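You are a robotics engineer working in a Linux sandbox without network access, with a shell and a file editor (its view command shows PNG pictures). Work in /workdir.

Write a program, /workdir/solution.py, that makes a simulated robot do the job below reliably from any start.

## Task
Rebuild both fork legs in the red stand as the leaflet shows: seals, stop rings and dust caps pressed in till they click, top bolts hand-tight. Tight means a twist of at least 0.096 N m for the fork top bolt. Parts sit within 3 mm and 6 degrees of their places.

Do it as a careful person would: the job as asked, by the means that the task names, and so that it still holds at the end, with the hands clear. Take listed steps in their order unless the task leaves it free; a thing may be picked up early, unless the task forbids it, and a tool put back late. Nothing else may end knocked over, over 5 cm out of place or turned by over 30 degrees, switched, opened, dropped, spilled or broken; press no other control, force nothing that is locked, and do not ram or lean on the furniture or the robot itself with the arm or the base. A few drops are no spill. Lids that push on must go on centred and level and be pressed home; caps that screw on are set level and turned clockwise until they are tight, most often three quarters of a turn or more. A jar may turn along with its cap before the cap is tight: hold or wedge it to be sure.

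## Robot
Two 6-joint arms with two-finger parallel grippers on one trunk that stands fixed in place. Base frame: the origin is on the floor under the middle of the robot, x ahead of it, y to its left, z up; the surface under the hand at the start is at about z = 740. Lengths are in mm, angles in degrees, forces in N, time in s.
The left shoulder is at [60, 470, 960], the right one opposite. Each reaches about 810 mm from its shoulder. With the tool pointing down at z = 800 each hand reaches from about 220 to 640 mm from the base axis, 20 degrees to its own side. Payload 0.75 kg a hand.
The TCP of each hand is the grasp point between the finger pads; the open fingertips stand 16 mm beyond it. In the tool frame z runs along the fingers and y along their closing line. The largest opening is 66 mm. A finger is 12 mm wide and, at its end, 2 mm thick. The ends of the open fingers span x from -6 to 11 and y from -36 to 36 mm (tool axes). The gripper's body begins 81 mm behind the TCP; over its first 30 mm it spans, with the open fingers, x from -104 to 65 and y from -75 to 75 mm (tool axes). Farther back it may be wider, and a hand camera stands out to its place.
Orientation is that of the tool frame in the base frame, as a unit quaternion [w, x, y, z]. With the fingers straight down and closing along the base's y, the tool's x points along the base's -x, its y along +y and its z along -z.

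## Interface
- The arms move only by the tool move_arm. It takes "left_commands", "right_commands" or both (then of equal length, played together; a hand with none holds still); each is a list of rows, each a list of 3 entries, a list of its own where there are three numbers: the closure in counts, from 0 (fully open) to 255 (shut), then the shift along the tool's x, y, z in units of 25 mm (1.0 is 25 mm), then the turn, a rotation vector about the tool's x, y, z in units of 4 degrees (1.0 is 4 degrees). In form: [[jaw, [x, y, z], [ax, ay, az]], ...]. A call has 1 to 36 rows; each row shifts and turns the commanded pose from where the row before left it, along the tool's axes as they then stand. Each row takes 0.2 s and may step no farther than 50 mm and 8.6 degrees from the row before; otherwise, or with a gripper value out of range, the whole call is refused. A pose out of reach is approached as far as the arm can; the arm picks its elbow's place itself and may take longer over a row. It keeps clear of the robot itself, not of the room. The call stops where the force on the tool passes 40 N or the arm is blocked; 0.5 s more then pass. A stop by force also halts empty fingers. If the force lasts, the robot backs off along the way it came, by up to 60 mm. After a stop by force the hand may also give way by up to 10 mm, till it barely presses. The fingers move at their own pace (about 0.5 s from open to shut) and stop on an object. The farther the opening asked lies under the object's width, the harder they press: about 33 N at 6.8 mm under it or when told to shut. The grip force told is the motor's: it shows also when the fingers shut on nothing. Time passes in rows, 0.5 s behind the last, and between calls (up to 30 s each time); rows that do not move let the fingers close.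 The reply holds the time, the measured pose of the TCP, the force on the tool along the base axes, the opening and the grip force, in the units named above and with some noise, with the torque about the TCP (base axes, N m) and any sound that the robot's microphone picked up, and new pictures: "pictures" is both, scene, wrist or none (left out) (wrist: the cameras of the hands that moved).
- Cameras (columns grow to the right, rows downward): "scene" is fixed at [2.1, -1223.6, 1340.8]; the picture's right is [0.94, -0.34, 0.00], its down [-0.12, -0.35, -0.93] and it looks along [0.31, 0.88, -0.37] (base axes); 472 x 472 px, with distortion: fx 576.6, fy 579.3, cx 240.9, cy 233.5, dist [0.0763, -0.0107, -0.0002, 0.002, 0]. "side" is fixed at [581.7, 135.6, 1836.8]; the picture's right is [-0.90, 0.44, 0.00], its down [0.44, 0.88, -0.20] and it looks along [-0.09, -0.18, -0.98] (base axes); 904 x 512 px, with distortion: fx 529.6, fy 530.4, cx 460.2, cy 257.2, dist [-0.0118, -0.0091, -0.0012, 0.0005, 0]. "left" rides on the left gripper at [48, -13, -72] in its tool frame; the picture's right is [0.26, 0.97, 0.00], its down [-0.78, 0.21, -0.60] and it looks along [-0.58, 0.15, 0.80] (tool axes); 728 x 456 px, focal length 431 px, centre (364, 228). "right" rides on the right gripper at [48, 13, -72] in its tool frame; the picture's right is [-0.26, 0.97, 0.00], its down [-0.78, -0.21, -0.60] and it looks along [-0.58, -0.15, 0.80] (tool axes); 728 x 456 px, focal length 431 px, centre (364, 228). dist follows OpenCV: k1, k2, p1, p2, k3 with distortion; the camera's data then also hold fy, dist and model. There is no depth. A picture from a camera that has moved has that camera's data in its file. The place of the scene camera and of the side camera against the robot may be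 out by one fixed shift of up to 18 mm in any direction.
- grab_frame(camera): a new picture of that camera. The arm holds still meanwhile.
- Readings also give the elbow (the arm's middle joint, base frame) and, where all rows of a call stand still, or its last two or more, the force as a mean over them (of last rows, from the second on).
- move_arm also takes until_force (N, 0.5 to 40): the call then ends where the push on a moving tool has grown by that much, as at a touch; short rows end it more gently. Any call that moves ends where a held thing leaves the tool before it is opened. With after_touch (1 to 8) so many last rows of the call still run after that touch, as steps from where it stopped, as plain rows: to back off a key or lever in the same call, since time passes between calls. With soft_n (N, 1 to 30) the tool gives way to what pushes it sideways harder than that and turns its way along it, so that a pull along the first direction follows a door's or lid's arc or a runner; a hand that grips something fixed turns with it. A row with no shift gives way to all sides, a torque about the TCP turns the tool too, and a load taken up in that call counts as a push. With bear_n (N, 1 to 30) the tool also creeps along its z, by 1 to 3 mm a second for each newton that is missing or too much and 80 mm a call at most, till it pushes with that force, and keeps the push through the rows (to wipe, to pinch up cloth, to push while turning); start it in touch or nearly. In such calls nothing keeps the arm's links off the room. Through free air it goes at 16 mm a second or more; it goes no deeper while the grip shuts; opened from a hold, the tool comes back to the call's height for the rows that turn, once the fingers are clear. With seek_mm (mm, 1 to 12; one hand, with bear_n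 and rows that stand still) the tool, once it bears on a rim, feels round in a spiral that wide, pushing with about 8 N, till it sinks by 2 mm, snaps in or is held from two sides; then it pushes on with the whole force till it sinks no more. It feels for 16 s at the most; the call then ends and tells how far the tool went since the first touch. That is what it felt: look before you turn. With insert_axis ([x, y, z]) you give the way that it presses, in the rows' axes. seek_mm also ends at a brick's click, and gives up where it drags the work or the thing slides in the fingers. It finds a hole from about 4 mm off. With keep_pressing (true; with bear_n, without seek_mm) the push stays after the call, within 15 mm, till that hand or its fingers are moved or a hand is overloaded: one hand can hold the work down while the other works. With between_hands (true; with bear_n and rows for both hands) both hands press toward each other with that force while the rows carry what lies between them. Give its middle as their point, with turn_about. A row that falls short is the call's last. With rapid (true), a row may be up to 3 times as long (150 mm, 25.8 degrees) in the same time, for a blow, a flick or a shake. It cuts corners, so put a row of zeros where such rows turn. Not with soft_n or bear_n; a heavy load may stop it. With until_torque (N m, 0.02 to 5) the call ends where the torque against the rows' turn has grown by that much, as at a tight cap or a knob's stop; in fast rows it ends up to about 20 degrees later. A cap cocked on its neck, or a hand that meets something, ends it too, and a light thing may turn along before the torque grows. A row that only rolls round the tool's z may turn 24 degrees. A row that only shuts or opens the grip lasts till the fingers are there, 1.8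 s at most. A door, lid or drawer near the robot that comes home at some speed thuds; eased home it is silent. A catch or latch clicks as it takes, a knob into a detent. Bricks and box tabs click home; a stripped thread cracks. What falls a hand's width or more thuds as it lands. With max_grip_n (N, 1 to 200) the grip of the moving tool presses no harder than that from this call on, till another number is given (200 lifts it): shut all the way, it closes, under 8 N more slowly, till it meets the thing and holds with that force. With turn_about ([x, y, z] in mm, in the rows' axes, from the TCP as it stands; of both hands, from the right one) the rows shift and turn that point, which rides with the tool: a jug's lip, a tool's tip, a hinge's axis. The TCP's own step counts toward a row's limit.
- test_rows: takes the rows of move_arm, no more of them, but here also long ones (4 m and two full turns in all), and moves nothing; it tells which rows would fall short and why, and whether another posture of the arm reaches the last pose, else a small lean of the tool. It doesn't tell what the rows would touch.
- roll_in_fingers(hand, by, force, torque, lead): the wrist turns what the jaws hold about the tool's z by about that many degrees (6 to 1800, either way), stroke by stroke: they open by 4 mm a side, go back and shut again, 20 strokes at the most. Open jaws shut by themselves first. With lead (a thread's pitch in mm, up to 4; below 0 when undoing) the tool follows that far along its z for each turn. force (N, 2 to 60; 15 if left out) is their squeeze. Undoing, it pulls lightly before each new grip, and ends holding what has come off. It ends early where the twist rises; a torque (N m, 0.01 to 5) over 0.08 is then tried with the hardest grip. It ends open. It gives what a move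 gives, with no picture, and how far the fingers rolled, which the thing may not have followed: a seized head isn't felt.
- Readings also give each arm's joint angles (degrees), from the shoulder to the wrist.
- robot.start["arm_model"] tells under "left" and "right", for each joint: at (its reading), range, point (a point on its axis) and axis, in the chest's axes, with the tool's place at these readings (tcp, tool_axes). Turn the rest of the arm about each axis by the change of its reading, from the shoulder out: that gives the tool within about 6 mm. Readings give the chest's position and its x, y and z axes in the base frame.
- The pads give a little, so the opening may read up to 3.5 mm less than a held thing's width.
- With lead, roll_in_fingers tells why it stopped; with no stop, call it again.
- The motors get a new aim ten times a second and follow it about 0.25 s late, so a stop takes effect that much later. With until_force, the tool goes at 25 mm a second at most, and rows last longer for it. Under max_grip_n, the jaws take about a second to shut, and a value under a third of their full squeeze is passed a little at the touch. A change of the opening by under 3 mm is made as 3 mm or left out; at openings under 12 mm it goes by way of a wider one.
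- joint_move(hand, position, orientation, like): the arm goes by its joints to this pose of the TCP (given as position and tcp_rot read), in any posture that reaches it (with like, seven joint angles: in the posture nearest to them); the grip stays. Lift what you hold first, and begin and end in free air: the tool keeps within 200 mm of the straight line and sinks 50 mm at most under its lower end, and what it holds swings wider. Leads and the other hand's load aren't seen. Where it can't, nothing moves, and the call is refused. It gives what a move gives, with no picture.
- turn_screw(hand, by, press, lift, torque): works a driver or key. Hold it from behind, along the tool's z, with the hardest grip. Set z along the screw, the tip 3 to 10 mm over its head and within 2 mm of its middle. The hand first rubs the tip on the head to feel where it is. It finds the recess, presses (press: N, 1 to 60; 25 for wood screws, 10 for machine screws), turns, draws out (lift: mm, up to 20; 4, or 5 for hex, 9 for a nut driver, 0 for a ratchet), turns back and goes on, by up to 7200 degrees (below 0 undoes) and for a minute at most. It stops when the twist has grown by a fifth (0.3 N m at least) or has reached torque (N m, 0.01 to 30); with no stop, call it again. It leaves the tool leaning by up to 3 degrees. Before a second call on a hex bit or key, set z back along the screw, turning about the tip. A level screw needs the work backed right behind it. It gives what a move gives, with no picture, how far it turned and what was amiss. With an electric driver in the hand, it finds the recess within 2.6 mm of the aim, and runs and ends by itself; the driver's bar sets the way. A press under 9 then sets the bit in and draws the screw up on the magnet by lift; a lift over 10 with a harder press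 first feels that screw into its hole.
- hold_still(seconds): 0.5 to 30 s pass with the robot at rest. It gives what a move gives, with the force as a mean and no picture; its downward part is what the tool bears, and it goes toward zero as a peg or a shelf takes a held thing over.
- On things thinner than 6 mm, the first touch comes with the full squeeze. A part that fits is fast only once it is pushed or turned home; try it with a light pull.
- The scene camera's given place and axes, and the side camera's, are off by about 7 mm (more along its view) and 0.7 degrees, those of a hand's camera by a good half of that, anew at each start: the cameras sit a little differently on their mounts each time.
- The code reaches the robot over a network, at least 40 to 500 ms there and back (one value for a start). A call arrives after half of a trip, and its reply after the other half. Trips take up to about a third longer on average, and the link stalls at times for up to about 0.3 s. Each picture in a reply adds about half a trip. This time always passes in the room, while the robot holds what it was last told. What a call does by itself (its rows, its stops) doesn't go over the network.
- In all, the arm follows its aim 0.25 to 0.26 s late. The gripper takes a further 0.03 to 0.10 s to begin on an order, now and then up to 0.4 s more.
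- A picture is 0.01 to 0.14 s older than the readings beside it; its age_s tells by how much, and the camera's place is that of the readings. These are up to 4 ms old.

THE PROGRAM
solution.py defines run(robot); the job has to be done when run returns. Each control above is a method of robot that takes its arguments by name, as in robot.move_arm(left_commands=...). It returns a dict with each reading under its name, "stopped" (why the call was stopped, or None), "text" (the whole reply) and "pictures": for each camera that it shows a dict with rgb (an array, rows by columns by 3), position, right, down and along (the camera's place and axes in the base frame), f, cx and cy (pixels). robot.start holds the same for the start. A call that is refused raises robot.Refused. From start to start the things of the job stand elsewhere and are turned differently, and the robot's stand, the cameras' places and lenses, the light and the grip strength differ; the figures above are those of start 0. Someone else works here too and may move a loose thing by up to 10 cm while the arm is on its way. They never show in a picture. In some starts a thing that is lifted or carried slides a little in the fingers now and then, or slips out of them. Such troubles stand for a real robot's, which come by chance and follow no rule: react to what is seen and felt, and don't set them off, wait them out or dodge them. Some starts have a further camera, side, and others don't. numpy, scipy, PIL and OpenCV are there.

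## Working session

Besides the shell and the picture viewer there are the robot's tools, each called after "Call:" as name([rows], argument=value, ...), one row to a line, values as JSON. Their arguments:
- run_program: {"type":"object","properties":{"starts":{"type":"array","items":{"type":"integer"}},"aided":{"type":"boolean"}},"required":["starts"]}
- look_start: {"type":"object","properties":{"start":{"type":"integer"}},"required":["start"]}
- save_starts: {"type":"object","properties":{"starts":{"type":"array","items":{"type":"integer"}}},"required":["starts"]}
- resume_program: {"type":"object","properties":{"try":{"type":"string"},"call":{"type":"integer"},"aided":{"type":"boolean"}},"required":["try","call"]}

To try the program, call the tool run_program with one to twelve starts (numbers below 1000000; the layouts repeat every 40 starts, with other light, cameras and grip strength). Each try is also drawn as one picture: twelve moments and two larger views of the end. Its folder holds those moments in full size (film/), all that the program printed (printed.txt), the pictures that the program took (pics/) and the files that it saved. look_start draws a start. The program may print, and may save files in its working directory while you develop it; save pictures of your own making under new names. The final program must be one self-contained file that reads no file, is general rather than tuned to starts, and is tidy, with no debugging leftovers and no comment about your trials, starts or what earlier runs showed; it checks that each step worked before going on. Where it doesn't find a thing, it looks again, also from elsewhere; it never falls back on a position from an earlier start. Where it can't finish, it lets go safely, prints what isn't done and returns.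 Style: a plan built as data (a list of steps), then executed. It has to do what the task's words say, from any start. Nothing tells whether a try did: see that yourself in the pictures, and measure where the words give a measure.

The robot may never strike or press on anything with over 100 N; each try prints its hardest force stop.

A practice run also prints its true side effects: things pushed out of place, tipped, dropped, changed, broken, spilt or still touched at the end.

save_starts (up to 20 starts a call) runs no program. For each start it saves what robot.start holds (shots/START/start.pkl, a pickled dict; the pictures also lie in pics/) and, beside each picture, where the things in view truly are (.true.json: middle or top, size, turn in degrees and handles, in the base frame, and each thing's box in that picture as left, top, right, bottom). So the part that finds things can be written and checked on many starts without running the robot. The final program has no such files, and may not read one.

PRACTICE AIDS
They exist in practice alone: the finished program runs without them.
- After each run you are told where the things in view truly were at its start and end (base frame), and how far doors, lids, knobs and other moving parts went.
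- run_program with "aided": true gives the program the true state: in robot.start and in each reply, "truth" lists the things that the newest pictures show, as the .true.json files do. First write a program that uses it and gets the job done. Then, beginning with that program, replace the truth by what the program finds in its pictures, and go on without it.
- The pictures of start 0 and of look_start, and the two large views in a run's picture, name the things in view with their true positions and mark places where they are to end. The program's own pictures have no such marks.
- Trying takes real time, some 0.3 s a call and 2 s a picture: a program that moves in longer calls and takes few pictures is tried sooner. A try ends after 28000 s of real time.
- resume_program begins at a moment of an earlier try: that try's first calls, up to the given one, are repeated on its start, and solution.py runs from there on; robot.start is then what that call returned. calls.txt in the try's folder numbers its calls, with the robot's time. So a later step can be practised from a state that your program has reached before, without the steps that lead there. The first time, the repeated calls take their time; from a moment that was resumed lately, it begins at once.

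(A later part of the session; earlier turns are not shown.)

```bash
cd /workdir; ls runs | tail -15; wc -l src/*.py; cat tools/st.sh
```

```text
059_start190
059_start192
059_start193
059_start195
059_start196
060_start130
060_start142
060_start147
060_start149
060_start151
060_start153
060_start155
060_start156
060_start158
060_start159
   169 src/10_geometry.py
   101 src/15_shapes.py
    85 src/20_world.py
   452 src/30_arm.py
   245 src/40_vision.py
   157 src/50_calibration.py
   142 src/55_looking.py
   162 src/60_parts.py
   145 src/65_grasps.py
   295 src/70_fetching.py
   478 src/75_fitting.py
   142 src/78_screwing.py
    98 src/80_plan.py
  2671 total
#!/bin/bash
# st.sh run stepindex pattern : lines of one step that match
f=/workdir/runs/$1/log.txt
awk -v k=$2 '$3=="STEP"{on=($4==k)} on' $f | grep -E "$3" | grep -v -E '!! stops so far: [0-9]+, the hardest at [0-9]+ N$' | sed -e 's/, /,/g' -e 's/  */ /g' -e 's/stops so far[^|]*//' -e 's/; the commanded pose.*//' -e 's/\.0\b//g' -e 's/ bases.*//' -e 's/ yaw [-0-9.]*$//' -e 's/| q \[[^]]*\]//' -e 's/ -> None//' -e 's/,57\.[0-9]\]/]/g' | awk '{$2="";print}' | cut -c1-${W:-170}
```

```bash
cd /workdir; cat src/75_fitting.py
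```

```text
# ---------------------------------------------------------------------------------------------------- fitting parts

@dataclass(frozen=True)
class Seat:
    """Where a part goes: through which mouth, and how high its middle is then.

    It hovers over the mouth till it is centred to within so many mm. Its tip enters to a first depth, helped by pushes
    if need be and at no more than a slant, and is then led on to a last one. The fingers stay over the mouth by a
    margin, and leave the part no sooner than at a safe depth.
    """
    mouth: str
    height: float
    within: float
    entry: float
    depth: float = 0.0
    margin: float = 1.0
    pushes: tuple = ()
    hover: float = 3.0
    slant: float = 7.0
    safe: float = -np.inf


SEATS = {
    "washer": Seat("leg", 940.3, 0.8, 0, margin=0.3),
    "seal": Seat("leg", 948, 0.6, 5, margin=0, slant=17),
    "ring": Seat("leg", 954, 0.8, 0, margin=0.3),
    "driver": Seat("leg", 983, 0.8, 5, pushes=(6, 11), hover=4.5),
    "tube": Seat("leg", 936, 0.8, 20, 150, 7, (4, 8), safe=45),
    "cap": Seat("tube top", 965, 0.55, 6, 28, pushes=(3, 6), hover=4, slant=8, safe=16),
    "damper": Seat("tube top", 856, 1.2, 12, 90, 1.5),
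    "spring": Seat("tube top", 966, 0.8, 9, 60, 3, (2,)),
    "spacer": Seat("tube top", 1039, 0.6, 6, 12, 1.5, (2,)),
    "bolt": Seat("tube top", 1072, 0.6, 5.5, pushes=(2, 4)),
}
OUT_IN_THE_OPEN = ("driver", "tube", "cap", "bolt")
# Under which part's top the driver's face is led before it presses, as a depth under the leg's mouth.
DRIVING_DEPTH = {"seal": 9.0, "ring": 7.5}
FIRM_PUSH = (8, 13, 18, 22, 25, 28, 31, 33, 35, 36, 37)
CAP_TOP = 973.5
# How a dust cap may be caught on the tube: its tilt, and the height of its middle over the tube's top.
CAP_PERCHES = ((0, 8), (0, -4), (7, 1), (14, 5), (23, 4.5), (32, 4))
TAMPED, TAMPING_GAP = ("washer", "seal", "ring"), 22


def mouth_of(hand, kind):
    return SHAPES[SEATS[kind].mouth], frame(LEG[hand])


def tilt_of(part):
    return angle_between(part.pose[:3, 2] * np.sign(part.pose[2, 2]), Z)


def over_mouth(part):
    """How far the highest point of a part stands over its mouth."""
    tilt = np.radians(tilt_of(part))
    return part.place[2] + part.shape.top * np.cos(tilt) + part.shape.radius * np.sin(tilt) - SHAPES[SEATS[part.kind].mouth].top


def keeps_round(arm):
    """Whether the dust cap is held firmly at its full width, as it is when it has been taken on the tube."""
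    return arm.grip_force > 14 and arm.gap > HANDLING["cap"].width - 2.4


def best_fit(views, kind, guesses, others):
    """The best fit of a part from the likeliest of some poses, and its sureness."""
    alike = np.array([likeness(views, kind, guess, others) for guess in guesses])
    fits = [refit(views, kind, guesses[k], others, 2.5, 8.0, (20, 8, 4, 2)) for k in np.argsort(-alike)[:3]]
    return max(fits, key=lambda fit: fit[1])


def sticks_out(part):
    """Whether a part at its mouth is caught there instead of being on the way to its seat."""
    if part.kind in ("driver", "tube", "bolt"):
        return part.kind == "driver" or part.place[2] > SEATS[part.kind].height + 4 or tilt_of(part) > 9
    return over_mouth(part) > {"washer": 0, "ring": 0, "seal": 2}.get(part.kind, 4)


class Fitter(Porter):
    """Puts the parts into the legs. Each leg is built by the arm on its side while the other one looks on."""

    def __init__(self, robot):
        super().__init__(robot)
        self.cap_height, self.clicks_before, self.anchored = {}, {}, {}

    def tip(self, arm):
        return carry(arm.held.pose, Z * arm.held.shape.bottom)

    def over(self, arm, height, aside=np.zeros(3)):
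        """The tool's pose with the held part upright and its tip so high over the mouth, or as low as the fingers allow."""
        seat, part = SEATS[arm.held.kind], arm.pose @ arm.held.pose
        mouth = SHAPES[seat.mouth]
        upright = frame(LEG[arm.hand] + aside + Z * (mouth.top + height - arm.held.shape.bottom),
                        turn_onto(part[:3, 2], Z) @ part[:3, :3])
        tool = upright @ inverse(arm.held.pose)
        fingers = carry(tool, finger_balls(arm.gap)[:, :3])
        above = fingers[norm((fingers - LEG[arm.hand])[:, :2]) < mouth.radius + 3, 2]
        return shifted(tool, Z * max(0.0, mouth.top + seat.margin - above.min(initial=np.inf)))

    def watch(self, arm, target):
        """Brings the other arm's camera to where it sees a target beside this arm. Gives the arms that can look."""
        watcher, (centres, radii) = arm.other, arm.balls(arm.q, loaded=False)

        def blocked(_, cameras):
            line = target + np.linspace(0.3, 1, 8)[:, None, None] * (cameras[:, :3, 3] - target)
            room = self.room.distance(line, [(arm.hand, "leg"), (arm.hand, "tube")]).min(0)
            hand = (cdist(line.reshape(-1, 3), centres[0]) - radii).min(1).reshape(line.shape[:2]).min(0)
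            return 0.4 * np.maximum(25 - room, 0) + 0.4 * np.maximum(25 - hand, 0)

        return [arm, watcher] if self.face(watcher, target, (145, 185, 240), 22, blocked, 18) else [arm]

    def gauge(self, arms, afresh=False):
        """Measures the held part against the mouth. Tells whether it was seen well.

        The mouth is found afresh only while the part is high over it and hides little. An onlooker that misses it is left out.
        """
        arm, mouth = arms[0], mouth_of(arms[0].hand, arms[0].held.kind)
        for looker in arms:
            looker.base = self.anchored.get(looker.hand, looker.base)
        views = self.look(*arms)
        if afresh:
            held = [(arm.held.shape, arm.pose @ arm.held.pose)]
            seen = [anchor(view, *mouth, held) or anchor(view, *mouth, held, 5.0) for view in views]
            if not any(seen):
                return False
            if not seen[-1]:
                del arms[1:], views[1:]
            self.anchored = {looker.hand: looker.base for looker in arms}
        if not self.find_in_hand(arm, views, [mouth]):
            return False
        tool = views[0].tool
        pose = fit_together(views, mouth, arm.held.shape, tool @ arm.held.pose, spread_of(arm) / 2, tool @ PINCH, squeeze_of(arm))
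        arm.held.pose = inverse(views[0].tool) @ pose
        return True

    def bring_over(self, arm):
        """Carries the held part over its mouth. Gives the arms that can look at it there."""
        kind, shape = arm.held.kind, arm.held.shape
        seat = SEATS[kind]
        top = SHAPES[seat.mouth].top
        poses = turned_about(frame(LEG[arm.hand] + Z * (top + 5 - shape.bottom)), np.arange(0, 360, 4)) @ inverse(arm.held.pose)
        free = np.inf if kind == "cap" else carry(poses[0], LOWEST_CORNER[180])[2] - top - seat.margin - 5
        stages = [poses, shifted(poses, Z * 22), shifted(poses, -Z * np.clip(free, 0, 5 + max(seat.entry, seat.depth)))]
        cost = pose_costs(arm, stages, release_gap(kind), fingers=-1)
        if kind == "bolt":
            cost = cost + np.minimum(np.roll(cost, 9), 12)
        if np.isinf(cost.min()):
            self.put_aside(arm)
            raise Trouble("the %s sits in the hand so that it cannot be put in" % kind)
        joints = [arm.joints_for(poses[cost.argmin()]) for poses in stages]
        self.park(arm.other)
        if not arm.travel_to_any([joints[1]]):
            raise Trouble("the %s hand cannot get over the leg" % arm.hand)
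        self.anchored = {}
        arm.claims = joints + [arm.joints_for(drawn_back(stages[2][cost.argmin()], 45))]
        arms = self.watch(arm, LEG[arm.hand] + Z * (top + 5))
        arm.claims = []
        return arms

    def centre(self, arms, aside):
        """Measures and corrects till a dip of the shoulder alone would bring the held part into the middle of the mouth."""
        arm = arms[0]
        seat, lean = SEATS[arm.held.kind], np.clip(80 / arm.held.shape.length, 0.7, 2.0)
        for attempt in range(6):
            arm.settle(self.over(arm, 0, aside), self.tip(arm), 0.65 * seat.within, lean, 6, hover=(seat.hover, seat.hover + 6))
            if self.gauge(arms):
                goal = self.over(arm, 0, aside)
                miss = arm.miss(goal, self.tip(arm), after_dip=True)
                if (norm(miss[:2]) < seat.within * (1 + attempt / 4) and norm(miss[3:]) < 2 * lean
                        and seat.hover - 2 < self.short_of(arm, goal) < seat.hover + 8):
                    return True
        return False

    def short_of(self, arm, goal):
        return arm.above(goal, self.tip(arm))

    def enter(self, arms, leeway):
        """Dips the centred part into the mouth, or down onto it. Tells whether it has got there."""
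        arm, seat = arms[0], SEATS[arms[0].held.kind]
        goal = self.over(arm, -seat.entry)
        arm.dip(self.tip(arm), self.short_of(arm, self.over(arm, -min(seat.entry + 0.5, 7) if seat.entry else 0.3)))
        if seat.entry > 7:
            arm.glide(goal, 2.5, touching=True)
        for _ in range(0 if seat.entry > 7 else 1 if seat.entry else 2):
            if self.short_of(arm, goal) > 0.8:
                arm.dip(self.tip(arm), min((2 if seat.entry else 1) * self.short_of(arm, goal), 4))
        for force in seat.pushes:
            if self.short_of(arm, goal) > 2:
                arm.push(self.tip(arm), [force])
        seen = self.gauge(arms)
        if self.slant_of(arm) > seat.slant:
            return False
        if not seat.entry:
            return self.off_centre(arm) < 2 * seat.within + leeway + 0.5 * (not seen)
        return self.off_centre(arm) < 3 and self.depth_of(arm) > 0.55 * seat.entry

    def lower(self, arm):
        """Leads the part that has entered farther down, as long as it follows. Tells whether it is safe to leave it."""
        seat = SEATS[arm.held.kind]
        for stage in np.linspace(0, seat.depth, 1 + int(np.ceil(seat.depth / 40)))[1:]:
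            goal = self.over(arm, -stage)
            if arm.glide(goal, 2.0 if seat.depth < 30 else 5.0, touching=True) or self.short_of(arm, goal) > 10:
                break
        return self.depth_of(arm) > seat.safe

    def slip_on(self, arms, leeway):
        """Sets the dust cap, oval in the grip, on the tube's chamfer and lets it spring round, so that it slides down.

        If it stays there and is level, it is taken anew. Tells whether it has left the hand.
        """
        arm = arms[0]
        arm.dip(self.tip(arm), self.short_of(arm, self.over(arm, -3)))
        if self.depth_of(arm) < 1.0:
            arm.dip(self.tip(arm), min(4 - 2 * self.depth_of(arm), 8))
        self.gauge(arms)
        if self.off_centre(arm) > 1.3 + leeway or self.depth_of(arm) < -1.5 - 3 * leeway or self.slant_of(arm) > 8:
            return False
        pose = shifted(arm.pose @ arm.held.pose, -2 * Z)
        arm.set_gap(HANDLING["cap"].width + 5, 4)
        arm.dip(np.zeros(3), 4)
        self.clasp(arm)
        held = inverse(arm.pose) @ pose
        arm.held.pose = shifted(held, held[:3, 3] * [0, -1, 0])
        return not keeps_round(arm)

    @staticmethod
    def clasp(arm):
        arm.set_gap(HANDLING["cap"].width - 6, 3, max_grip_n=200)

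    def grip(self, arm, part):
        super().grip(arm, part)
        if part.kind == "cap" and part.place[2] > RIM:
            self.clasp(arm)

    def off_centre(self, arm):
        return norm((carry(arm.pose, self.tip(arm)) - LEG[arm.hand])[:2])

    @staticmethod
    def slant_of(arm):
        return angle_between((arm.pose @ arm.held.pose)[:3, 2], Z)

    def depth_of(self, arm):
        return SHAPES[SEATS[arm.held.kind].mouth].top - carry(arm.pose, self.tip(arm))[2]

    def lead_in(self, arm):
        """Leads the held part into its mouth as far as the fingers can follow, or else puts it aside. Tells which."""
        kind, arms = arm.held.kind, self.bring_over(arm)
        seat = SEATS[kind]
        for attempt in range({"driver": 3, "cap": 7}.get(kind, 5)):
            if not (self.gauge(arms, afresh=True) or self.gauge(arms, afresh=True)):
                arm.shunned.append(arm.q)
                break
            if self.slant_of(arm) > 11:
                arms = self.bring_over(arm)
                continue
            arm.glide(self.over(arm, seat.hover + 5), 5)
            self.gauge(arms)
            aside = (attempt > 2) * 0.7 * about(2, 180 * attempt) @ unit(arm.pose[:3, 2] * [1, 1, 0])
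            if self.centre(arms, aside * (kind != "cap")) and self.insert(arms, 0.2 * attempt):
                return True
            self.lift_out(arm, 22)
        self.put_aside(arm)
        return False

    def insert(self, arms, leeway):
        arm = arms[0]
        if arm.held.kind == "cap" and not keeps_round(arm):
            return self.slip_on(arms, leeway)
        return self.enter(arms, leeway) and self.lower(arm)

    def lift_out(self, arm, height):
        """Raises the held part till its tip is so high over the mouth."""
        depth = self.depth_of(arm)
        arm.rise(max(depth + height, 2), 5, guided=depth > 12)

    def put_in(self, hand, kind):
        arm = self.arms[hand]
        self.clicks_before.setdefault((hand, kind), arm.clicks)
        if (hand, kind) in self.fitted:
            return
        self.fetch(arm, kind, LEG[hand] + Z * (SHAPES[SEATS[kind].mouth].top + 5 - SHAPES[kind].bottom))
        if not self.lead_in(arm):
            raise Trouble("the %s does not go into its mouth" % kind)
        if kind == "bolt":
            self.start_thread(arm)
        arm.lost = self.let_go(arm)
        self.trace(arm)
        if (hand, kind) not in self.fitted:
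            raise Trouble("the %s has not gone into its place" % kind)

    # -- checking

    def trace(self, arm):
        """Finds out what has become of a part that has left the hand. If it left at its mouth and lies nowhere, it is inside."""
        part = arm.lost
        self.room.parts = [other for other in self.room.parts if other.kind != part.kind or norm(other.place - part.place) > 15]
        at_mouth = norm((part.place - LEG[arm.hand])[:2]) < 30 and part.place[2] > RIM - 30
        if not (at_mouth and self.inspect(arm, part)):
            missing = self.missing(part.kind)
            self.search(part.kind, part.place)
            if at_mouth and part.kind not in OUT_IN_THE_OPEN and self.missing(part.kind) == missing:
                self.fitted.add((arm.hand, part.kind))
        arm.lost = None

    def doubt(self, hand, kind, why):
        """Takes a part for lost at its seat, so that it is looked for again."""
        self.fitted.discard((hand, kind))
        self.arms[hand].lost = Part(kind, frame(LEG[hand] + Z * max(SEATS[kind].height, SHAPES[SEATS[kind].mouth].top)))
        raise Trouble(why)

    def inspect(self, arm, part, tamped=False):
        """Looks for a part at its mouth. Tells whether it has been found, be it in its place or caught on the way."""
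        hand, kind, leg = arm.hand, part.kind, LEG[arm.hand]
        mouth = mouth_of(hand, "cap" if kind == "tube" else kind)
        if kind == "tube":
            self.room.columns[hand, "tube"] = (leg, 13, TUBE_TOP)
        self.room.parts.append(part)
        views = self.views_of(arm, leg + Z * mouth[0].top, 35 if kind in OUT_IN_THE_OPEN else 60)
        self.room.parts.remove(part)
        seen = [anchor(view, *mouth) for view in views]
        if kind == "tube":
            if any(seen):
                self.fitted.add((hand, kind))
                return True
            del self.room.columns[hand, "tube"]
        if kind == "cap":
            return self.find_cap(arm, views)
        found, sureness = self.find_on_mouth(views, part, mouth)
        if sureness > SURE and sticks_out(found):
            if kind in TAMPED and not tamped and self.tamp(arm, found):
                return self.inspect(arm, found, tamped=True)
            if kind != "seal" or norm(found.place - leg - Z * (RIM - 6)) > 10:
                self.room.parts.append(found)
                return True
        if kind in ("damper", "spring"):
            placed = carry(part.pose, Z * part.shape.bottom)[2] < TUBE_TOP - 8
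        elif sureness > SURE:
            placed = norm((found.place - leg)[:2]) < 4
        else:
            pose = frame(leg + Z * SEATS[kind].height)
            found, sureness = refit(views[:1], kind, pose, [mouth], 1.0, 2.0)
            placed = kind not in ("driver", "tube") and sureness > 0.3 and norm(found.place - pose[:3, 3]) < 5
        if placed:
            self.fitted.add((hand, kind))
            if kind == "bolt":
                self.room.columns[hand, "tube"] = (leg, 13, TUBE_TOP + 19)
        return placed

    def views_of(self, arm, target, dip):
        """Fresh views of a target: from the arm's own best vantage, and from the other arm if that looks on."""
        self.face(arm, target, (135, 175, 230), dip, room=18)
        return self.look(*[arm, arm.other][:1 + (np.abs(arm.other.q - PARKED).max() > 8)])

    @staticmethod
    def find_on_mouth(views, part, mouth):
        """The best fit of a part on a mouth, near where it left the hand, and its sureness."""
        tilts = [(0, 0)] + [(tilt, way) for tilt in (15, 30) for way in range(0, 360, 45) if part.shape.length < 70]
        upright = turn_onto(part.pose[:3, 2], Z) @ part.pose[:3, :3] if part.shape.length < 70 else part.pose[:3, :3]
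        guesses = [frame(part.place - Z * sunk, about(2, way) @ about(1, tilt) @ about(2, -way) @ upright)
                   for sunk in (0, 4, 8) for tilt, way in tilts]
        return best_fit(views, part.kind, guesses, [mouth])

    def find_cap(self, arm, views):
        """Looks how far the dust cap has slid down the tube. Tells whether it is on the tube or caught askew at its top."""
        leg = LEG[arm.hand]
        view = self.views_of(arm, leg + Z * (CAP_TOP + 12), 25)[0]
        bodies = [LEGS[HANDS.index(arm.hand)], (SHAPES["tube"], frame(leg + Z * SEATS["tube"].height))]
        anchor(view, *bodies[0], [(SHAPES["cap"], frame(leg + Z * SEATS["cap"].height)), bodies[1]])
        guesses = [frame(leg + Z * height) for height in np.arange(SEATS["cap"].height, TUBE_TOP + 10, 4)]
        alike = [likeness(views + [view], "cap", guess, bodies) for guess in guesses]
        cap, sureness = refit(views + [view], "cap", guesses[np.argmax(alike)], bodies, 1.0, 3.0)
        if sureness > SURE + 0.04 and cap.place[2] < TUBE_TOP - 8:
            self.fitted.add((arm.hand, "cap"))
            self.cap_height[arm.hand] = cap.place[2]
            self.room.columns[arm.hand, "cap"] = (leg, 20, cap.place[2] + cap.shape.top)
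            return True
        guesses = [frame(leg + Z * (TUBE_TOP + height) + 0.17 * tilt * about(2, way)[:, 0], about(2, way) @ about(1, tilt))
                   for tilt, height in CAP_PERCHES for way in range(0, 360, 30 if tilt else 360)]
        cap, sureness = best_fit(views + [view], "cap", guesses, bodies)
        if sureness > 0.5:
            self.room.parts.append(cap)
        return sureness > 0.5

    # -- pressing

    def clicked(self, hand, kind):
        return self.arms[hand].clicks > self.clicks_before[hand, kind]

    def tamp(self, arm, part):
        """Levels a part that is caught on the leg's mouth under the lower edges of both fingers. Tells whether they reach it."""
        way = grasp(70, 180, 0, 22)
        poses = turned_about(frame(LEG[arm.hand] + Z * RIM), np.arange(0, 360, 5)) @ way
        cost = pose_costs(arm, [shifted(poses, Z * 3), shifted(poses, Z * 45)], TAMPING_GAP, fingers=-2)
        goal, point = poses[cost.argmin()], inverse(way)[:3, 3]
        high = over_mouth(part) + 3
        self.park(arm.other)
        arm.jaw = jaw_for(TAMPING_GAP)
        self.room.parts.append(part)
        there = np.isfinite(cost.min()) and arm.travel_to_any([arm.joints_for(shifted(goal, Z * (high + 22)))])
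        self.room.parts.remove(part)
        if not there:
            return False
        anchor(self.look(arm)[0], *mouth_of(arm.hand, part.kind), [(part.shape, part.pose)])
        arm.glide(shifted(goal, Z * (high + 4)), 5)
        arm.settle(goal, point, 0.6, 2.0, 6, hover=(high, high + 8))
        self.bear_down(arm, shifted(goal, -Z), point, 4.0, 5.0)
        arm.glide(shifted(goal, Z * (high + 22)), 5, touching=True)
        return True

    @staticmethod
    def bear_down(arm, goal, point, step, lag):
        """Dips a point of the tool toward a goal step by step, till it is there or stays behind by more than a lag."""
        wanted = arm.above(goal, point)
        while arm.above(goal, point) > 0.5 and arm.above(goal, point) - wanted < lag:
            wanted = min(wanted, arm.above(goal, point)) - step
            if arm.dip(point, arm.above(goal, point) - wanted):
                return

    def drive_home(self, hand, kind):
        """Presses the part in the leg's mouth home with the driver."""
        arm = self.arms[hand]
        if not self.clicked(hand, kind):
            self.fetch(arm, "driver", LEG[hand] + Z * (RIM + 35))
            if self.lead_in(arm):
                for _ in range(3):
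                    arm.glide(self.over(arm, -DRIVING_DEPTH[kind]), 1.5, touching=True)
                    stopped = not self.clicked(hand, kind) and arm.push(self.tip(arm), FIRM_PUSH)
                    if not stopped or self.short_of(arm, self.over(arm, 0)) > -2:
                        break
                self.lift_out(arm, 28)
        elif not arm.held and self.driver_home is not None:
            self.fetch(arm, "driver", self.driver_home[:3, 3])
        if arm.held:
            self.put_aside(arm)
        if not self.clicked(hand, kind):
            self.doubt(hand, kind, "the %s does not click" % kind)

    def press_cap(self, hand, kind):
        """Presses the dust cap home with the fingertips on both sides of the tube."""
        if self.clicked(hand, kind):
            return
        arm, ways = self.arms[hand], list(itertools.product(range(42, 70, 4), (0, 180)))
        raised = max(0.0, self.cap_height[hand] - SEATS[kind].height)
        grasps = np.array([grasp(tilt, roll, 0, 0) for tilt, roll in ways])
        goals = turned_about(frame(LEG[hand] + Z * CAP_TOP), np.arange(0, 360, 6))[None] @ grasps[:, None]
        highs = shifted(goals, Z * (raised + 8))
        before = shifted(self.before(highs), Z * 8)
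        cost = pose_costs(arm, [shifted(goals, Z * 8), highs, before], 46, [(hand, "cap")],
                          given=np.array([[((tilt - 55) / 10) ** 2 + 3 * (roll == 0)] for tilt, roll in ways]))
        best = np.unravel_index(cost.argmin(), cost.shape)
        goal, corner = goals[best], LOWEST_CORNER[ways[best[0]][1]]
        self.park(arm.other)
        arm.jaw = jaw_for(46)
        if np.isinf(cost.min()) or not arm.travel_to_any([arm.joints_for(before[best])]):
            raise Trouble("the %s hand cannot reach the dust cap" % hand)
        for _ in range(2):
            anchor(self.look(arm)[0], SHAPES["capped leg" if raised < 3 else "leg"], frame(LEG[hand]))
            arm.glide(highs[best])
        arm.set_gap(29.5, 2, max_grip_n=200)
        for height in np.arange(raised - 4, 7, -10):
            if arm.glide(shifted(goal, Z * height), 3, touching=True) or arm.above(goal, corner) > height + 8:
                break
        else:
            arm.settle(goal, corner, 0.7, 1.5, 6, hover=(3, 10))
            arm.dip(corner, arm.above(goal, corner) + 2)
            if not self.clicked(hand, kind):
                arm.push(corner, FIRM_PUSH[:7])
        arm.glide(shifted(arm.pose, Z * 10), 4, touching=True)
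        arm.set_gap(46, 2)
        arm.glide(self.before(arm.pose), 10, touching=True)
        if not self.clicked(hand, kind):
            self.doubt(hand, kind, "the dust cap does not click")
        if self.find_cap(arm, []) and self.cap_height[hand] > SEATS[kind].height + 4:
            self.clicks_before[hand, kind] = arm.clicks
            raise Trouble("the dust cap is not home")

    @staticmethod
    def before(poses):
        return shifted(poses, -50 * unit(poses[..., :3, 2] * [1, 1, 0]))
```

```bash
cd /workdir; cat src/30_arm.py
```

```text
# ---------------------------------------------------------------------------------------------------- moving an arm

USUAL_PLAY = np.array([0.16, 1.0, 0.25, 0.12, 0.17, 0.1])
USUAL_SAG = np.array([0, -0.45, -0.2, 0, -0.15, 0])
PLAY_LIMITS = np.array([[0.1, 0.9, 0.15, 0.07, 0.1, 0.06], [0.27, 1.2, 0.42, 0.2, 0.29, 0.17]])
# The lever on the shoulder for which these hold, and how its play and its sag grow with each further mm.
USUAL_LEVER, PLAY_GROWTH, SAG_GROWTH = 445.0, 0.0015, -0.003
STIFFNESS = np.array([0.75, 4.6, 4.0, 0.55, 0.9, 0.2])
TRAVEL_ROOM = 16.0
# Elbow angles under which friction may read as a push, and under which it does when shoulder and elbow turn against each other.
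STRETCHED, STRETCHED_OUT = 76.0, 50.0
UNSTRETCH = np.array([0, 0, 30.0, 0, 10, 0])
SWEEP = np.array([1, 1, 0.8, 0.4, 0.5, 0.3])
NO_LOAD = np.zeros((0, 4))


class Trouble(Exception):
    """A step went wrong; it is tried again from a fresh look."""


class Stopped(Trouble):
    """A move through free air was stopped."""


class NoWay(Trouble):
    """A posture cannot be reached through free air."""


def jaw_for(gap):
    return int(np.clip(round(255 * (1 - gap / FULL_GAP)), 0, 255))


def read_pose(reply, hand):
    w, x, y, z = reply[hand + "_tcp_rot"]
    return frame(np.array(reply[hand + "_position"]) - SHOULDER[hand], Rotation.from_quat([x, y, z, w]).as_matrix())


class Arm:
    """One arm. Joint angles q are as read; the true pose in the kit's frame follows from offsets and base.

    held is the part in its fingers, with the pose in the tool's frame, and lost is a part as it was when it left them
    unasked. claims are postures that the arm is about to take, and shunned ones have led to a trouble.
    """

    def __init__(self, robot, hand, room):
        self.robot, self.hand, self.room = robot, hand, room
        self.other = None
        self.base = SHOULDER[hand].copy()
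        self.offsets, self.mount, self.light = np.zeros(6), NOMINAL_MOUNT[hand], np.full(3, 0.53)
        self.sag, self.slack, self.heading = USUAL_SAG.copy(), USUAL_PLAY.copy(), np.zeros(6)
        self.jaw, self.clicks = 0, 0
        self.held, self.lost, self.claims, self.shunned = None, None, [], []
        self.random = np.random.default_rng(1)
        self.take_in(robot.start)
        self.command, self.aim = read_pose(robot.start, hand), self.q

    def take_in(self, reply):
        """Joins the coarse joint readings with the finer reading of the tool's place."""
        self.clicks += any(sound in reply.get("text", "") for sound in ("snap", "click"))
        self.gap, self.grip_force = reply[self.hand + "_finger_gap"], reply[self.hand + "_grasp_force"]
        self.force = np.array(reply[self.hand + "_contact_force"], float)
        q = np.array(reply[self.hand + "_joint angles"])[[0, 1, 3, 4, 5, 6]] * READING_SIGN[self.hand]
        told, model = read_pose(reply, self.hand), forward(q)[0]
        weight = np.array([0.6, 0.6, 0.6, 1, 1, 1])
        miss = np.r_[told[:3, 3] - model[:3, 3], turn_vector(told[:3, :3] @ model[:3, :3].T)]
        self.q = q + np.linalg.lstsq(np.vstack([jacobian(q) * weight[:, None], np.eye(6)]),
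                                     np.r_[miss * weight, np.zeros(6)], rcond=None)[0]

    def pose_at(self, q):
        return shifted(forward(q + self.offsets)[0], self.base)

    @property
    def pose(self):
        return self.pose_at(self.q)

    def joints_for(self, pose):
        return backward(shifted(pose, -self.base)) - self.offsets

    # -- keeping clear

    @property
    def load(self):
        if self.held is None:
            return NO_LOAD
        shape = self.held.shape
        points = np.vstack([circle(shape.radius, z, 8) for z in np.linspace(shape.bottom, shape.top, 2 + int(shape.length / 14))])
        return np.c_[carry(self.held.pose, points), np.zeros(len(points))]

    def balls(self, q, gap=None, loaded=True):
        """Centres and radii of balls that cover fingers, load, hand and arm, for rows of joint angles."""
        pose, elbow, wrist = forward(np.atleast_2d(q) + self.offsets)
        hand = np.vstack([finger_balls(self.gap if gap is None else gap), self.load if loaded else NO_LOAD, BODY_BALLS])
        share = np.linspace(0, 1, 7)[None, :, None]
        links = np.concatenate([elbow[:, None] + share * (wrist - elbow)[:, None], share[:, 2:] * elbow[:, None]], 1)
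        return (np.concatenate([carry(pose, hand[:, :3]), links], 1) + self.base,
                np.r_[hand[:, 3], np.full(7, 38.0), np.full(5, 50.0)])

    def apart(self, q, their_q):
        """For rows of joint angles, the room between this arm and the other one in any of its given postures."""
        def thinned(arm, rows):
            centres, radii = arm.balls(rows)
            used = (radii > 5) | (np.arange(len(radii)) % 5 == 0)
            return centres[:, used], radii[used]

        (centres, radii), (theirs, their_radii) = thinned(self, q), thinned(self.other, their_q)
        between = cdist(centres.reshape(-1, 3), theirs.reshape(-1, 3)) - np.tile(their_radii, len(theirs))
        return (between.min(1).reshape(centres.shape[:2]) - radii).min(1)

    def clearance(self, q):
        """For rows of joint angles, the room that the arm has. The hand keeps off the upper arm and the waist's axis."""
        q = np.atleast_2d(q)
        (centres, radii), (_, elbow, wrist) = self.balls(q), forward(q)
        hand, upper = centres[:, :-12] - self.base, unit(elbow)[:, None]
        beside = norm(hand - upper * np.clip((hand * upper).sum(-1, keepdims=True), 0, 300)) - radii[:-12]
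        ahead = (wrist * about(2, q[:, 0])[:, :, 0]).sum(1)
        return np.minimum.reduce([(self.room.distance(centres) - radii).min(1), beside.min(1) - 55, ahead - 100,
                                  self.apart(q, np.array([self.other.q] + self.other.claims)) - 10])

    def dislike(self, q):
        """A cost for postures near those that have led to a trouble."""
        return sum(6.0 * (np.abs(q - bad).max(-1) < 20) for bad in self.shunned)

    def advance(self, a, b, need):
        """How far the straight way from a to b is free."""
        path = np.linspace(a, b, int(np.abs(b - a) @ SWEEP / 1.6) + 3)
        for first in range(1, len(path), 16):
            piece = path[first:first + 16]
            free = self.clearance(piece) >= need(piece)
            if not free.all():
                return path[max(first + free.argmin() - 3, 0)]
        return b

    def route(self, goal):
        """Joint waypoints to the goal: straight, by way of a lift, or by two random trees that grow toward each other."""
        start, ends = self.q, np.array([self.q, goal])
        at_ends = self.clearance(ends)
        if at_ends[1] < -4:
            raise NoWay("the goal of the %s arm is not free" % self.hand)

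        def need(q):
            return np.minimum(TRAVEL_ROOM, (at_ends - 2 + 0.5 * np.abs(q[:, None] - ends) @ SWEEP).min(1))

        def grow(tree, q, origin=None):
            if origin is None:
                origin = int(np.argmin([np.abs(node - q) @ SWEEP for node, _ in tree]))
            reached = self.advance(tree[origin][0], q, need)
            if reached is q or np.abs(reached - tree[origin][0]) @ SWEEP > 3:
                tree.append((reached, origin))
            return reached is q

        def joined_at(i, j):
            return self.shortened(self.branch(trees[0], i)[::-1] + self.branch(trees[1], j), need)

        trees = [[(end, None)] for end in (start, goal)]
        if self.advance(start, goal, need) is goal:
            return [goal]
        for tree in trees:
            for up, back in ((40, 0), (100, 20), (180, 50), (260, 90), (330, 130)):
                pose = self.pose_at(tree[0][0])
                q = self.joints_for(shifted(pose, Z * up - back * unit((pose[:3, 3] - self.base) * [1, 1, 0])))
                if joint_room(q) < 0 or not grow(tree, q, len(tree) - 1):
                    break
        for i, j in sorted(itertools.product(range(len(trees[0])), range(len(trees[1]))), key=sum)[1:]:
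            if self.advance(trees[0][i][0], trees[1][j][0], need) is trees[1][j][0]:
                return joined_at(i, j)
        for attempt in range(500):
            tree, other = trees[attempt % 2], trees[1 - attempt % 2]
            near = start + (goal - start) * self.random.uniform(0, 1, 6) if attempt % 4 < 2 else tree[0][0]
            count = len(tree)
            grow(tree, np.clip(near + self.random.normal(0, 25, 6) - [0, 10, 0, 0, 0, 0], JOINT_LOW + UNSTRETCH, JOINT_HIGH))
            if len(tree) > count and grow(other, tree[-1][0]):
                return joined_at(len(trees[0]) - 1, len(trees[1]) - 1)
        raise NoWay("no free way for the %s arm" % self.hand)

    @staticmethod
    def branch(tree, index):
        nodes = []
        while index is not None:
            node, index = tree[index]
            nodes.append(node)
        return nodes

    def shortened(self, nodes, need):
        path, i = [], 0
        while i < len(nodes) - 1:
            i = next(j for j in range(len(nodes) - 1, i, -1)
                     if j == i + 1 or self.advance(nodes[i], nodes[j], need) is nodes[j])
            path.append(nodes[i])
        return path

    # -- commands

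    def send(self, **arguments):
        try:
            reply = self.robot.move_arm(**arguments)
        except self.robot.Refused as refusal:
            raise Trouble("a move was refused: %s" % refusal)
        self.take_in(reply)
        self.other.take_in(reply)
        return reply

    def play(self, aims, **options):
        """Sends joint aims as rows and keeps track of the commanded pose. Gives the reason of a stop, if any.

        The robot takes shifts to a tenth of a mm and turns to a hundredth of a degree, so the rows are rounded likewise.
        """
        rows, poses, pose = [], [], self.command
        for goal in forward(np.array(aims))[0]:
            way = inverse(pose) @ goal
            for left in range(int(max(norm(way[:3, 3]) / 49, norm(turn_vector(way[:3, :3])) / 8.5)) + 1, 0, -1):
                way = inverse(pose) @ goal
                step, spin = np.round(way[:3, 3] / left, 1), np.round(turn_vector(way[:3, :3]) / left, 2)
                rows.append([int(self.jaw), (step / 25).tolist(), (spin / 4).tolist()])
                pose = pose @ frame(step, turn(spin))
                poses.append(pose)
        self.aim = aims[-1]
        for first in range(0, len(rows), 36):
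            reply = self.send(**{self.hand + "_commands": rows[first:first + 36]}, **options)
            self.command = poses[first:first + 36][-1]
            if reply["stopped"]:
                self.command, self.aim = read_pose(reply, self.hand), self.q
                return reply["stopped"]
            if self.hand + " hand out of reach" in reply["text"] and norm(self.command[:3, 3] - forward(self.q)[0][:3, 3]) > 25:
                self.shunned.append(aims[-1])
                self.aim = self.q
                return "kept from its way"
        return None

    def lose(self):
        self.lost, self.held = Part(self.held.kind, self.pose @ self.held.pose), None
        raise Trouble("the %s is no longer in the %s hand" % (self.lost.kind, self.hand))

    def feels_held(self):
        """Whether opening and grip force fit the part that the hand is thought to hold."""
        shape = self.held.shape
        widest = np.hypot(2 * shape.radius, shape.length * (shape.length < 30))
        return 1.2 * shape.radius < self.gap < widest + 3 and (self.jaw == 255 or self.grip_force > 0.45)

    def strain(self, q):
        """For rows of joint angles, by how much the lever on each joint is longer than usual, as far as that counts."""
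        pose, _, wrist = forward(q)
        lever = 0.6 * norm(wrist[..., :2]) + 0.4 * norm(pose[..., :2, 3]) + 90 * bool(self.held and self.held.kind == "tube")
        return np.multiply.outer(lever - USUAL_LEVER, [0, 1, 0, 0, 0, 0])

    def follow(self, path, touching=False, **options):
        """Leads the joints along a path. The aim of each that moves runs ahead by the slack that friction leaves, and by the sag.

        In free air both are learnt from what falls short, and a stop is a trouble. In touch a stop is told instead.
        """
        start, strain = self.q, self.strain(path)
        moves = np.diff(np.vstack([start, path]), axis=0)
        ways = np.sign(moves) * (np.abs(moves) * len(path) > 0.02)
        lead = np.where(ways.any(0), self.sag + SAG_GROWTH * strain, self.aim - start)
        aims = list(path + lead + ways * (self.slack + PLAY_GROWTH * strain))
        aims[-1] += 0.4 * self.slack * [0, ways[-1, 1] == 0, 0, 0, 0, 0]
        stopped = self.play([(self.aim + aims[0]) / 2] + aims + [aims[-1]] * 2 + [path[-1] + lead[-1]], **options)
        if stopped and "left the tool" in stopped and self.held:
            self.play([self.aim] * 3)
            if not self.feels_held():
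                self.lose()
        way = ways[-1]
        short = (path[-1] - self.q) * np.abs(way)
        short += 0.04 * way * ((self.q - start) * way < 0.015)
        if not touching:
            if stopped:
                raise Stopped("the %s arm was %s" % (self.hand, stopped))
            reverse = (way * self.heading < 0) & (np.abs(path[-1] - start) < 2)
            self.slack = np.clip(self.slack + 0.2 * short * way * reverse, *PLAY_LIMITS)
            self.sag = self.sag + np.clip(np.where(reverse, 0.3, 0.5) * short, -0.7, 0.7)
        self.heading = np.where(way == 0, self.heading, way)
        return stopped

    def paced(self, waypoints, haste):
        """A path through waypoints that starts and ends gently and slows down where the elbow is stretched."""
        path = [self.q]
        for waypoint in waypoints:
            start, shares = path[-1], np.linspace(0, 1, 30)
            q = start + np.outer(shares, waypoint - start)
            poses = forward(q)[0]
            rows = np.maximum(norm(np.diff(poses[:, :3, 3], axis=0)) / 42,
                              norm(turn_vector(np.swapaxes(poses[:-1, :3, :3], 1, 2) @ poses[1:, :3, :3])) / 8.0)
            clock = np.r_[0, np.cumsum(rows / (haste * np.clip((q[1:, 2] - 38) / 42, 0.2, 1)) + 1e-6)]
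            ticks = np.linspace(0, clock[-1], int(clock[-1]) + 3)[1:]
            path += list(start + np.outer(np.interp(ticks, clock, shares), waypoint - start))
        return np.array([path[0] + 0.3 * (path[1] - path[0])] + path[1:-1]
                        + [path[-1] + share * (path[-2] - path[-1]) for share in (0.4, 0.1, 0)])

    def unstretch(self, goal):
        """Begins a way that bends a stretched arm with the shoulder alone and then the elbow alone, if there is room."""
        for lift in (12, 7) * int(self.q[2] < min(STRETCHED_OUT, goal[2] - 12)):
            raised = self.q - [0, lift, 0, 0, 0, 0]
            bent = raised + [0, 0, lift + 2, 0, 0, 0]
            ways = np.vstack([np.linspace(self.q, raised, 8), np.linspace(raised, bent, 8)])
            room = self.clearance(ways)
            if room.min() > min(room[0] - 1, TRAVEL_ROOM):
                self.follow(self.paced([raised - [0, 0, 0.3, 0, 0, 0]], 1.0))
                self.follow(self.paced([bent + [0, 0.3, 0, 0, 0, 0]], 1.0))
                return

    def travel(self, goal):
        """Goes to joint angles through free air. A stretched arm may read its own friction as a push, and goes on slower.

        Sag beyond the usual is put down in part to an error in the reckoning of the commanded pose.
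        """
        drift = 0.6 * (self.sag - USUAL_SAG)
        self.command = forward(self.aim - drift)[0] @ inverse(forward(self.aim)[0]) @ self.command
        self.aim, self.sag = self.aim - drift, self.sag - drift
        for haste in (1.0, 0.5, 0.4, 0.3, 0.3, 0.3, 0.3, 0.3):
            try:
                self.unstretch(goal)
                self.follow(self.paced(self.route(goal), haste))
                return
            except Stopped as stop:
                if self.q[2] > STRETCHED or "force" not in str(stop):
                    raise
        raise Trouble("the %s arm does not get on" % self.hand)

    def travel_to_any(self, goals):
        """Goes to the first of some postures to which there is a way. Tells whether there was one."""
        for goal in goals:
            try:
                self.travel(goal)
                return True
            except NoWay:
                self.shunned.append(goal)
        return False

    def glide(self, goal, pace=8.0, **options):
        """Goes straight to a pose, at so many mm a row."""
        start = self.pose
        count = int(max(norm(goal[:3, 3] - start[:3, 3]) / pace,
                        norm(turn_vector(start[:3, :3].T @ goal[:3, :3])) / 5)) + 1
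        shares = np.r_[np.arange(1, count), count - 0.3, count] / count
        path = self.joints_for(np.array([blend(start, goal, share) for share in shares]))
        if np.abs(np.diff(np.vstack([self.q, path]), axis=0)).max() > 25 or path[:, 2].min() < 14:
            raise NoWay("the %s arm cannot go straight to its goal" % self.hand)
        return self.follow(path, **options)

    def rise(self, height, pace=8.0, guided=False):
        """Lifts the tool straight up or else by the shoulder alone, as a stretched arm does unless its load is in a guide."""
        goal, tcp, stopped = shifted(self.pose, Z * height), np.zeros(3), "too stretched"
        if self.q[2] > STRETCHED_OUT or guided:
            with contextlib.suppress(NoWay):
                stopped = self.glide(goal, pace, touching=True)
                if stopped and self.q[2] > STRETCHED:
                    raise Stopped("the %s arm was %s" % (self.hand, stopped))
        if stopped:
            raised = self.dipped(self.q, tcp, self.above(goal, tcp)) - [0, 0, 0.3, 0, 0, 0]
            stopped = self.follow(np.linspace(self.q, raised, int(height / pace) + 3)[1:], touching=True)
        if self.held and not guided and self.q[1] > 55 and -self.above(goal, tcp) > max(0.65 * height, 25):
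            self.fold_in()
        elif stopped:
            raise Stopped("the %s arm was %s" % (self.hand, stopped))

    def fold_in(self):
        """Lifts a load that is too far out for the shoulder by the elbow, and shortens its lever by the wrist."""
        self.follow(np.linspace(self.q, self.q - [0, 0, np.clip(self.q[2] - 31, 2, 7), 0, 0, 0], 8)[1:], touching=True)
        turns = self.random.uniform(-60, 60, (600, 6)) * [0, 0, 0, 1, 1, 1]
        turns = turns[joint_room(self.q * [1, 0, 1, 1, 1, 1] + turns) > 0]
        poses, outward = forward(self.q + turns)[0], about(2, self.q[0])[:, 0]
        lever = (poses + poses @ self.held.pose)[:, :3, 3] @ outward
        for goal in self.q + turns[np.argsort(lever + norm(turns))]:
            if self.advance(self.q, goal, lambda q: 12) is goal:
                self.follow(self.paced([goal], 2.0))
                return

    def above(self, goal, point):
        return carry(self.pose, point)[2] - carry(goal, point)[2]

    def miss(self, goal, point, after_dip=False):
        """The shift of a point of the tool and the turn that lead to a goal pose, now or after a dip to its height."""
        pose = self.pose_at(self.dipped(self.q, point, self.above(goal, point) * after_dip))
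        return np.r_[carry(goal, point) - carry(pose, point), turn_vector(goal[:3, :3] @ pose[:3, :3].T)]

    def settle(self, goal, point, within, lean, tries, height=1.0, hover=None):
        """Nudges as few joints as will do till a point of the tool is where the goal pose has it, or something is in the way.

        With hover, a range of heights, the point stays that far over the goal, where a dip will lead it there.
        """
        sag, weight = self.sag, 1 / np.array([within, within, height, lean, lean, lean])
        for left in range(tries, -1, -1):
            miss, above = self.miss(goal, point, bool(hover)), self.above(goal, point)
            astray = above - np.mean(hover) if hover and not hover[0] < above < hover[1] else 0.0
            if norm(miss[:2]) < within and abs(miss[2]) < height and norm(miss[3:]) < lean and not astray:
                return True
            if np.abs(self.sag - sag).max() > 1.1:
                self.sag = sag
                self.play([self.q + sag + SAG_GROWTH * self.strain(self.q)])
                return False
            moves = jacobian(self.q + self.offsets)
            moves[:3] += np.cross(np.radians(moves[3:].T), self.pose[:3, :3] @ point).T
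            effort, rise = 0.04 * norm(moves.T * weight), moves[2]
            if hover:
                moves = moves - np.outer(moves[:, 1], rise / rise[1])
            best = (np.inf, None)
            for used in itertools.product((0, 1), repeat=6):
                m = moves * weight[:, None] * used
                change = np.linalg.solve(m.T @ m + np.eye(6), m.T @ (miss * weight))
                cost = ((m @ change - miss * weight) ** 2).sum() + change @ change + effort ** 2 @ used
                best = min(best, (cost, change), key=lambda choice: choice[0])
            q, above = self.q + best[1], above + rise @ best[1]
            if hover and not hover[0] < above < hover[1]:
                q = self.dipped(q, point, above - np.mean(hover))
            if left:
                self.follow(q[None])
        return False

    def clear_off(self, distance=45.0):
        """Leaves what the empty fingers are at, by the freest of a few straight ways."""
        pose = self.pose
        back = -unit(pose[:3, 2] * [1, 1, 0])
        ways = unit([back + 0.15 * Z, 0.4 * Z - pose[:3, 2], Z])
        paths = [self.joints_for(shifted(np.tile(pose, (7, 1, 1)), np.outer(np.linspace(0, distance, 7), way))) for way in ways]
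        room = [np.minimum(self.clearance(path), 12).sum() + 10 * min(joint_room(path).min(), 0)
                - 10 * max(np.abs(np.diff(path, axis=0)).max() - 15, 0) for path in paths]
        self.follow(np.clip(paths[np.argmax(room)][1:], JOINT_LOW - 4, JOINT_HIGH + 4), touching=True)

    def dipped(self, q, point, depth):
        """Joint angles with the shoulder alone turned so far that a point of the tool sinks by a depth."""
        reach = norm((carry(self.pose_at(q), point) - self.base)[:2])
        return q + [0, np.degrees(depth / reach), 0, 0, 0, 0]

    def dip(self, point, depth):
        """Lowers a point of the tool by the shoulder alone: friction holds the other joints exactly as they are."""
        return self.follow(np.linspace(self.q, self.dipped(self.q, point, depth), int(abs(depth) / 2) + 3)[1:], touching=True)

    def give(self, point, force):
        """How far the joints give way to a force that the tool exerts at a point."""
        lever = self.pose[:3, :3] @ point
        moves = jacobian(self.q + self.offsets)
        return (np.degrees(moves[:3].T @ force) + moves[3:].T @ np.cross(lever, force)) / 1000 / STIFFNESS

    def push(self, point, forces):
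        """Pushes straight down at a point of the tool with one force after the other, till something clicks.

        Gives the reason of a stop, if any.
        """
        aim, clicks, trim, last = self.aim, self.clicks, np.zeros(3), 0.0
        for force in forces:
            pressing = aim + self.give(point, -Z * force - trim)
            stopped = self.play(list(np.linspace(self.aim, pressing, int(min(force - last, 6) / 1.5) + 2)[1:]) + [pressing])
            if stopped:
                return stopped
            if self.clicks > clicks:
                break
            trim, last = trim + 0.6 * np.clip(Z * force - self.force, -7, 7), force
        return self.play(list(np.linspace(self.aim, aim, int(last / 8) + 3)[1:]) + [aim])

    def set_gap(self, gap, rows=1, **options):
        self.jaw = jaw_for(gap)
        if self.play([self.aim] * rows, **options):
            self.play([self.aim] * rows, **options)
```

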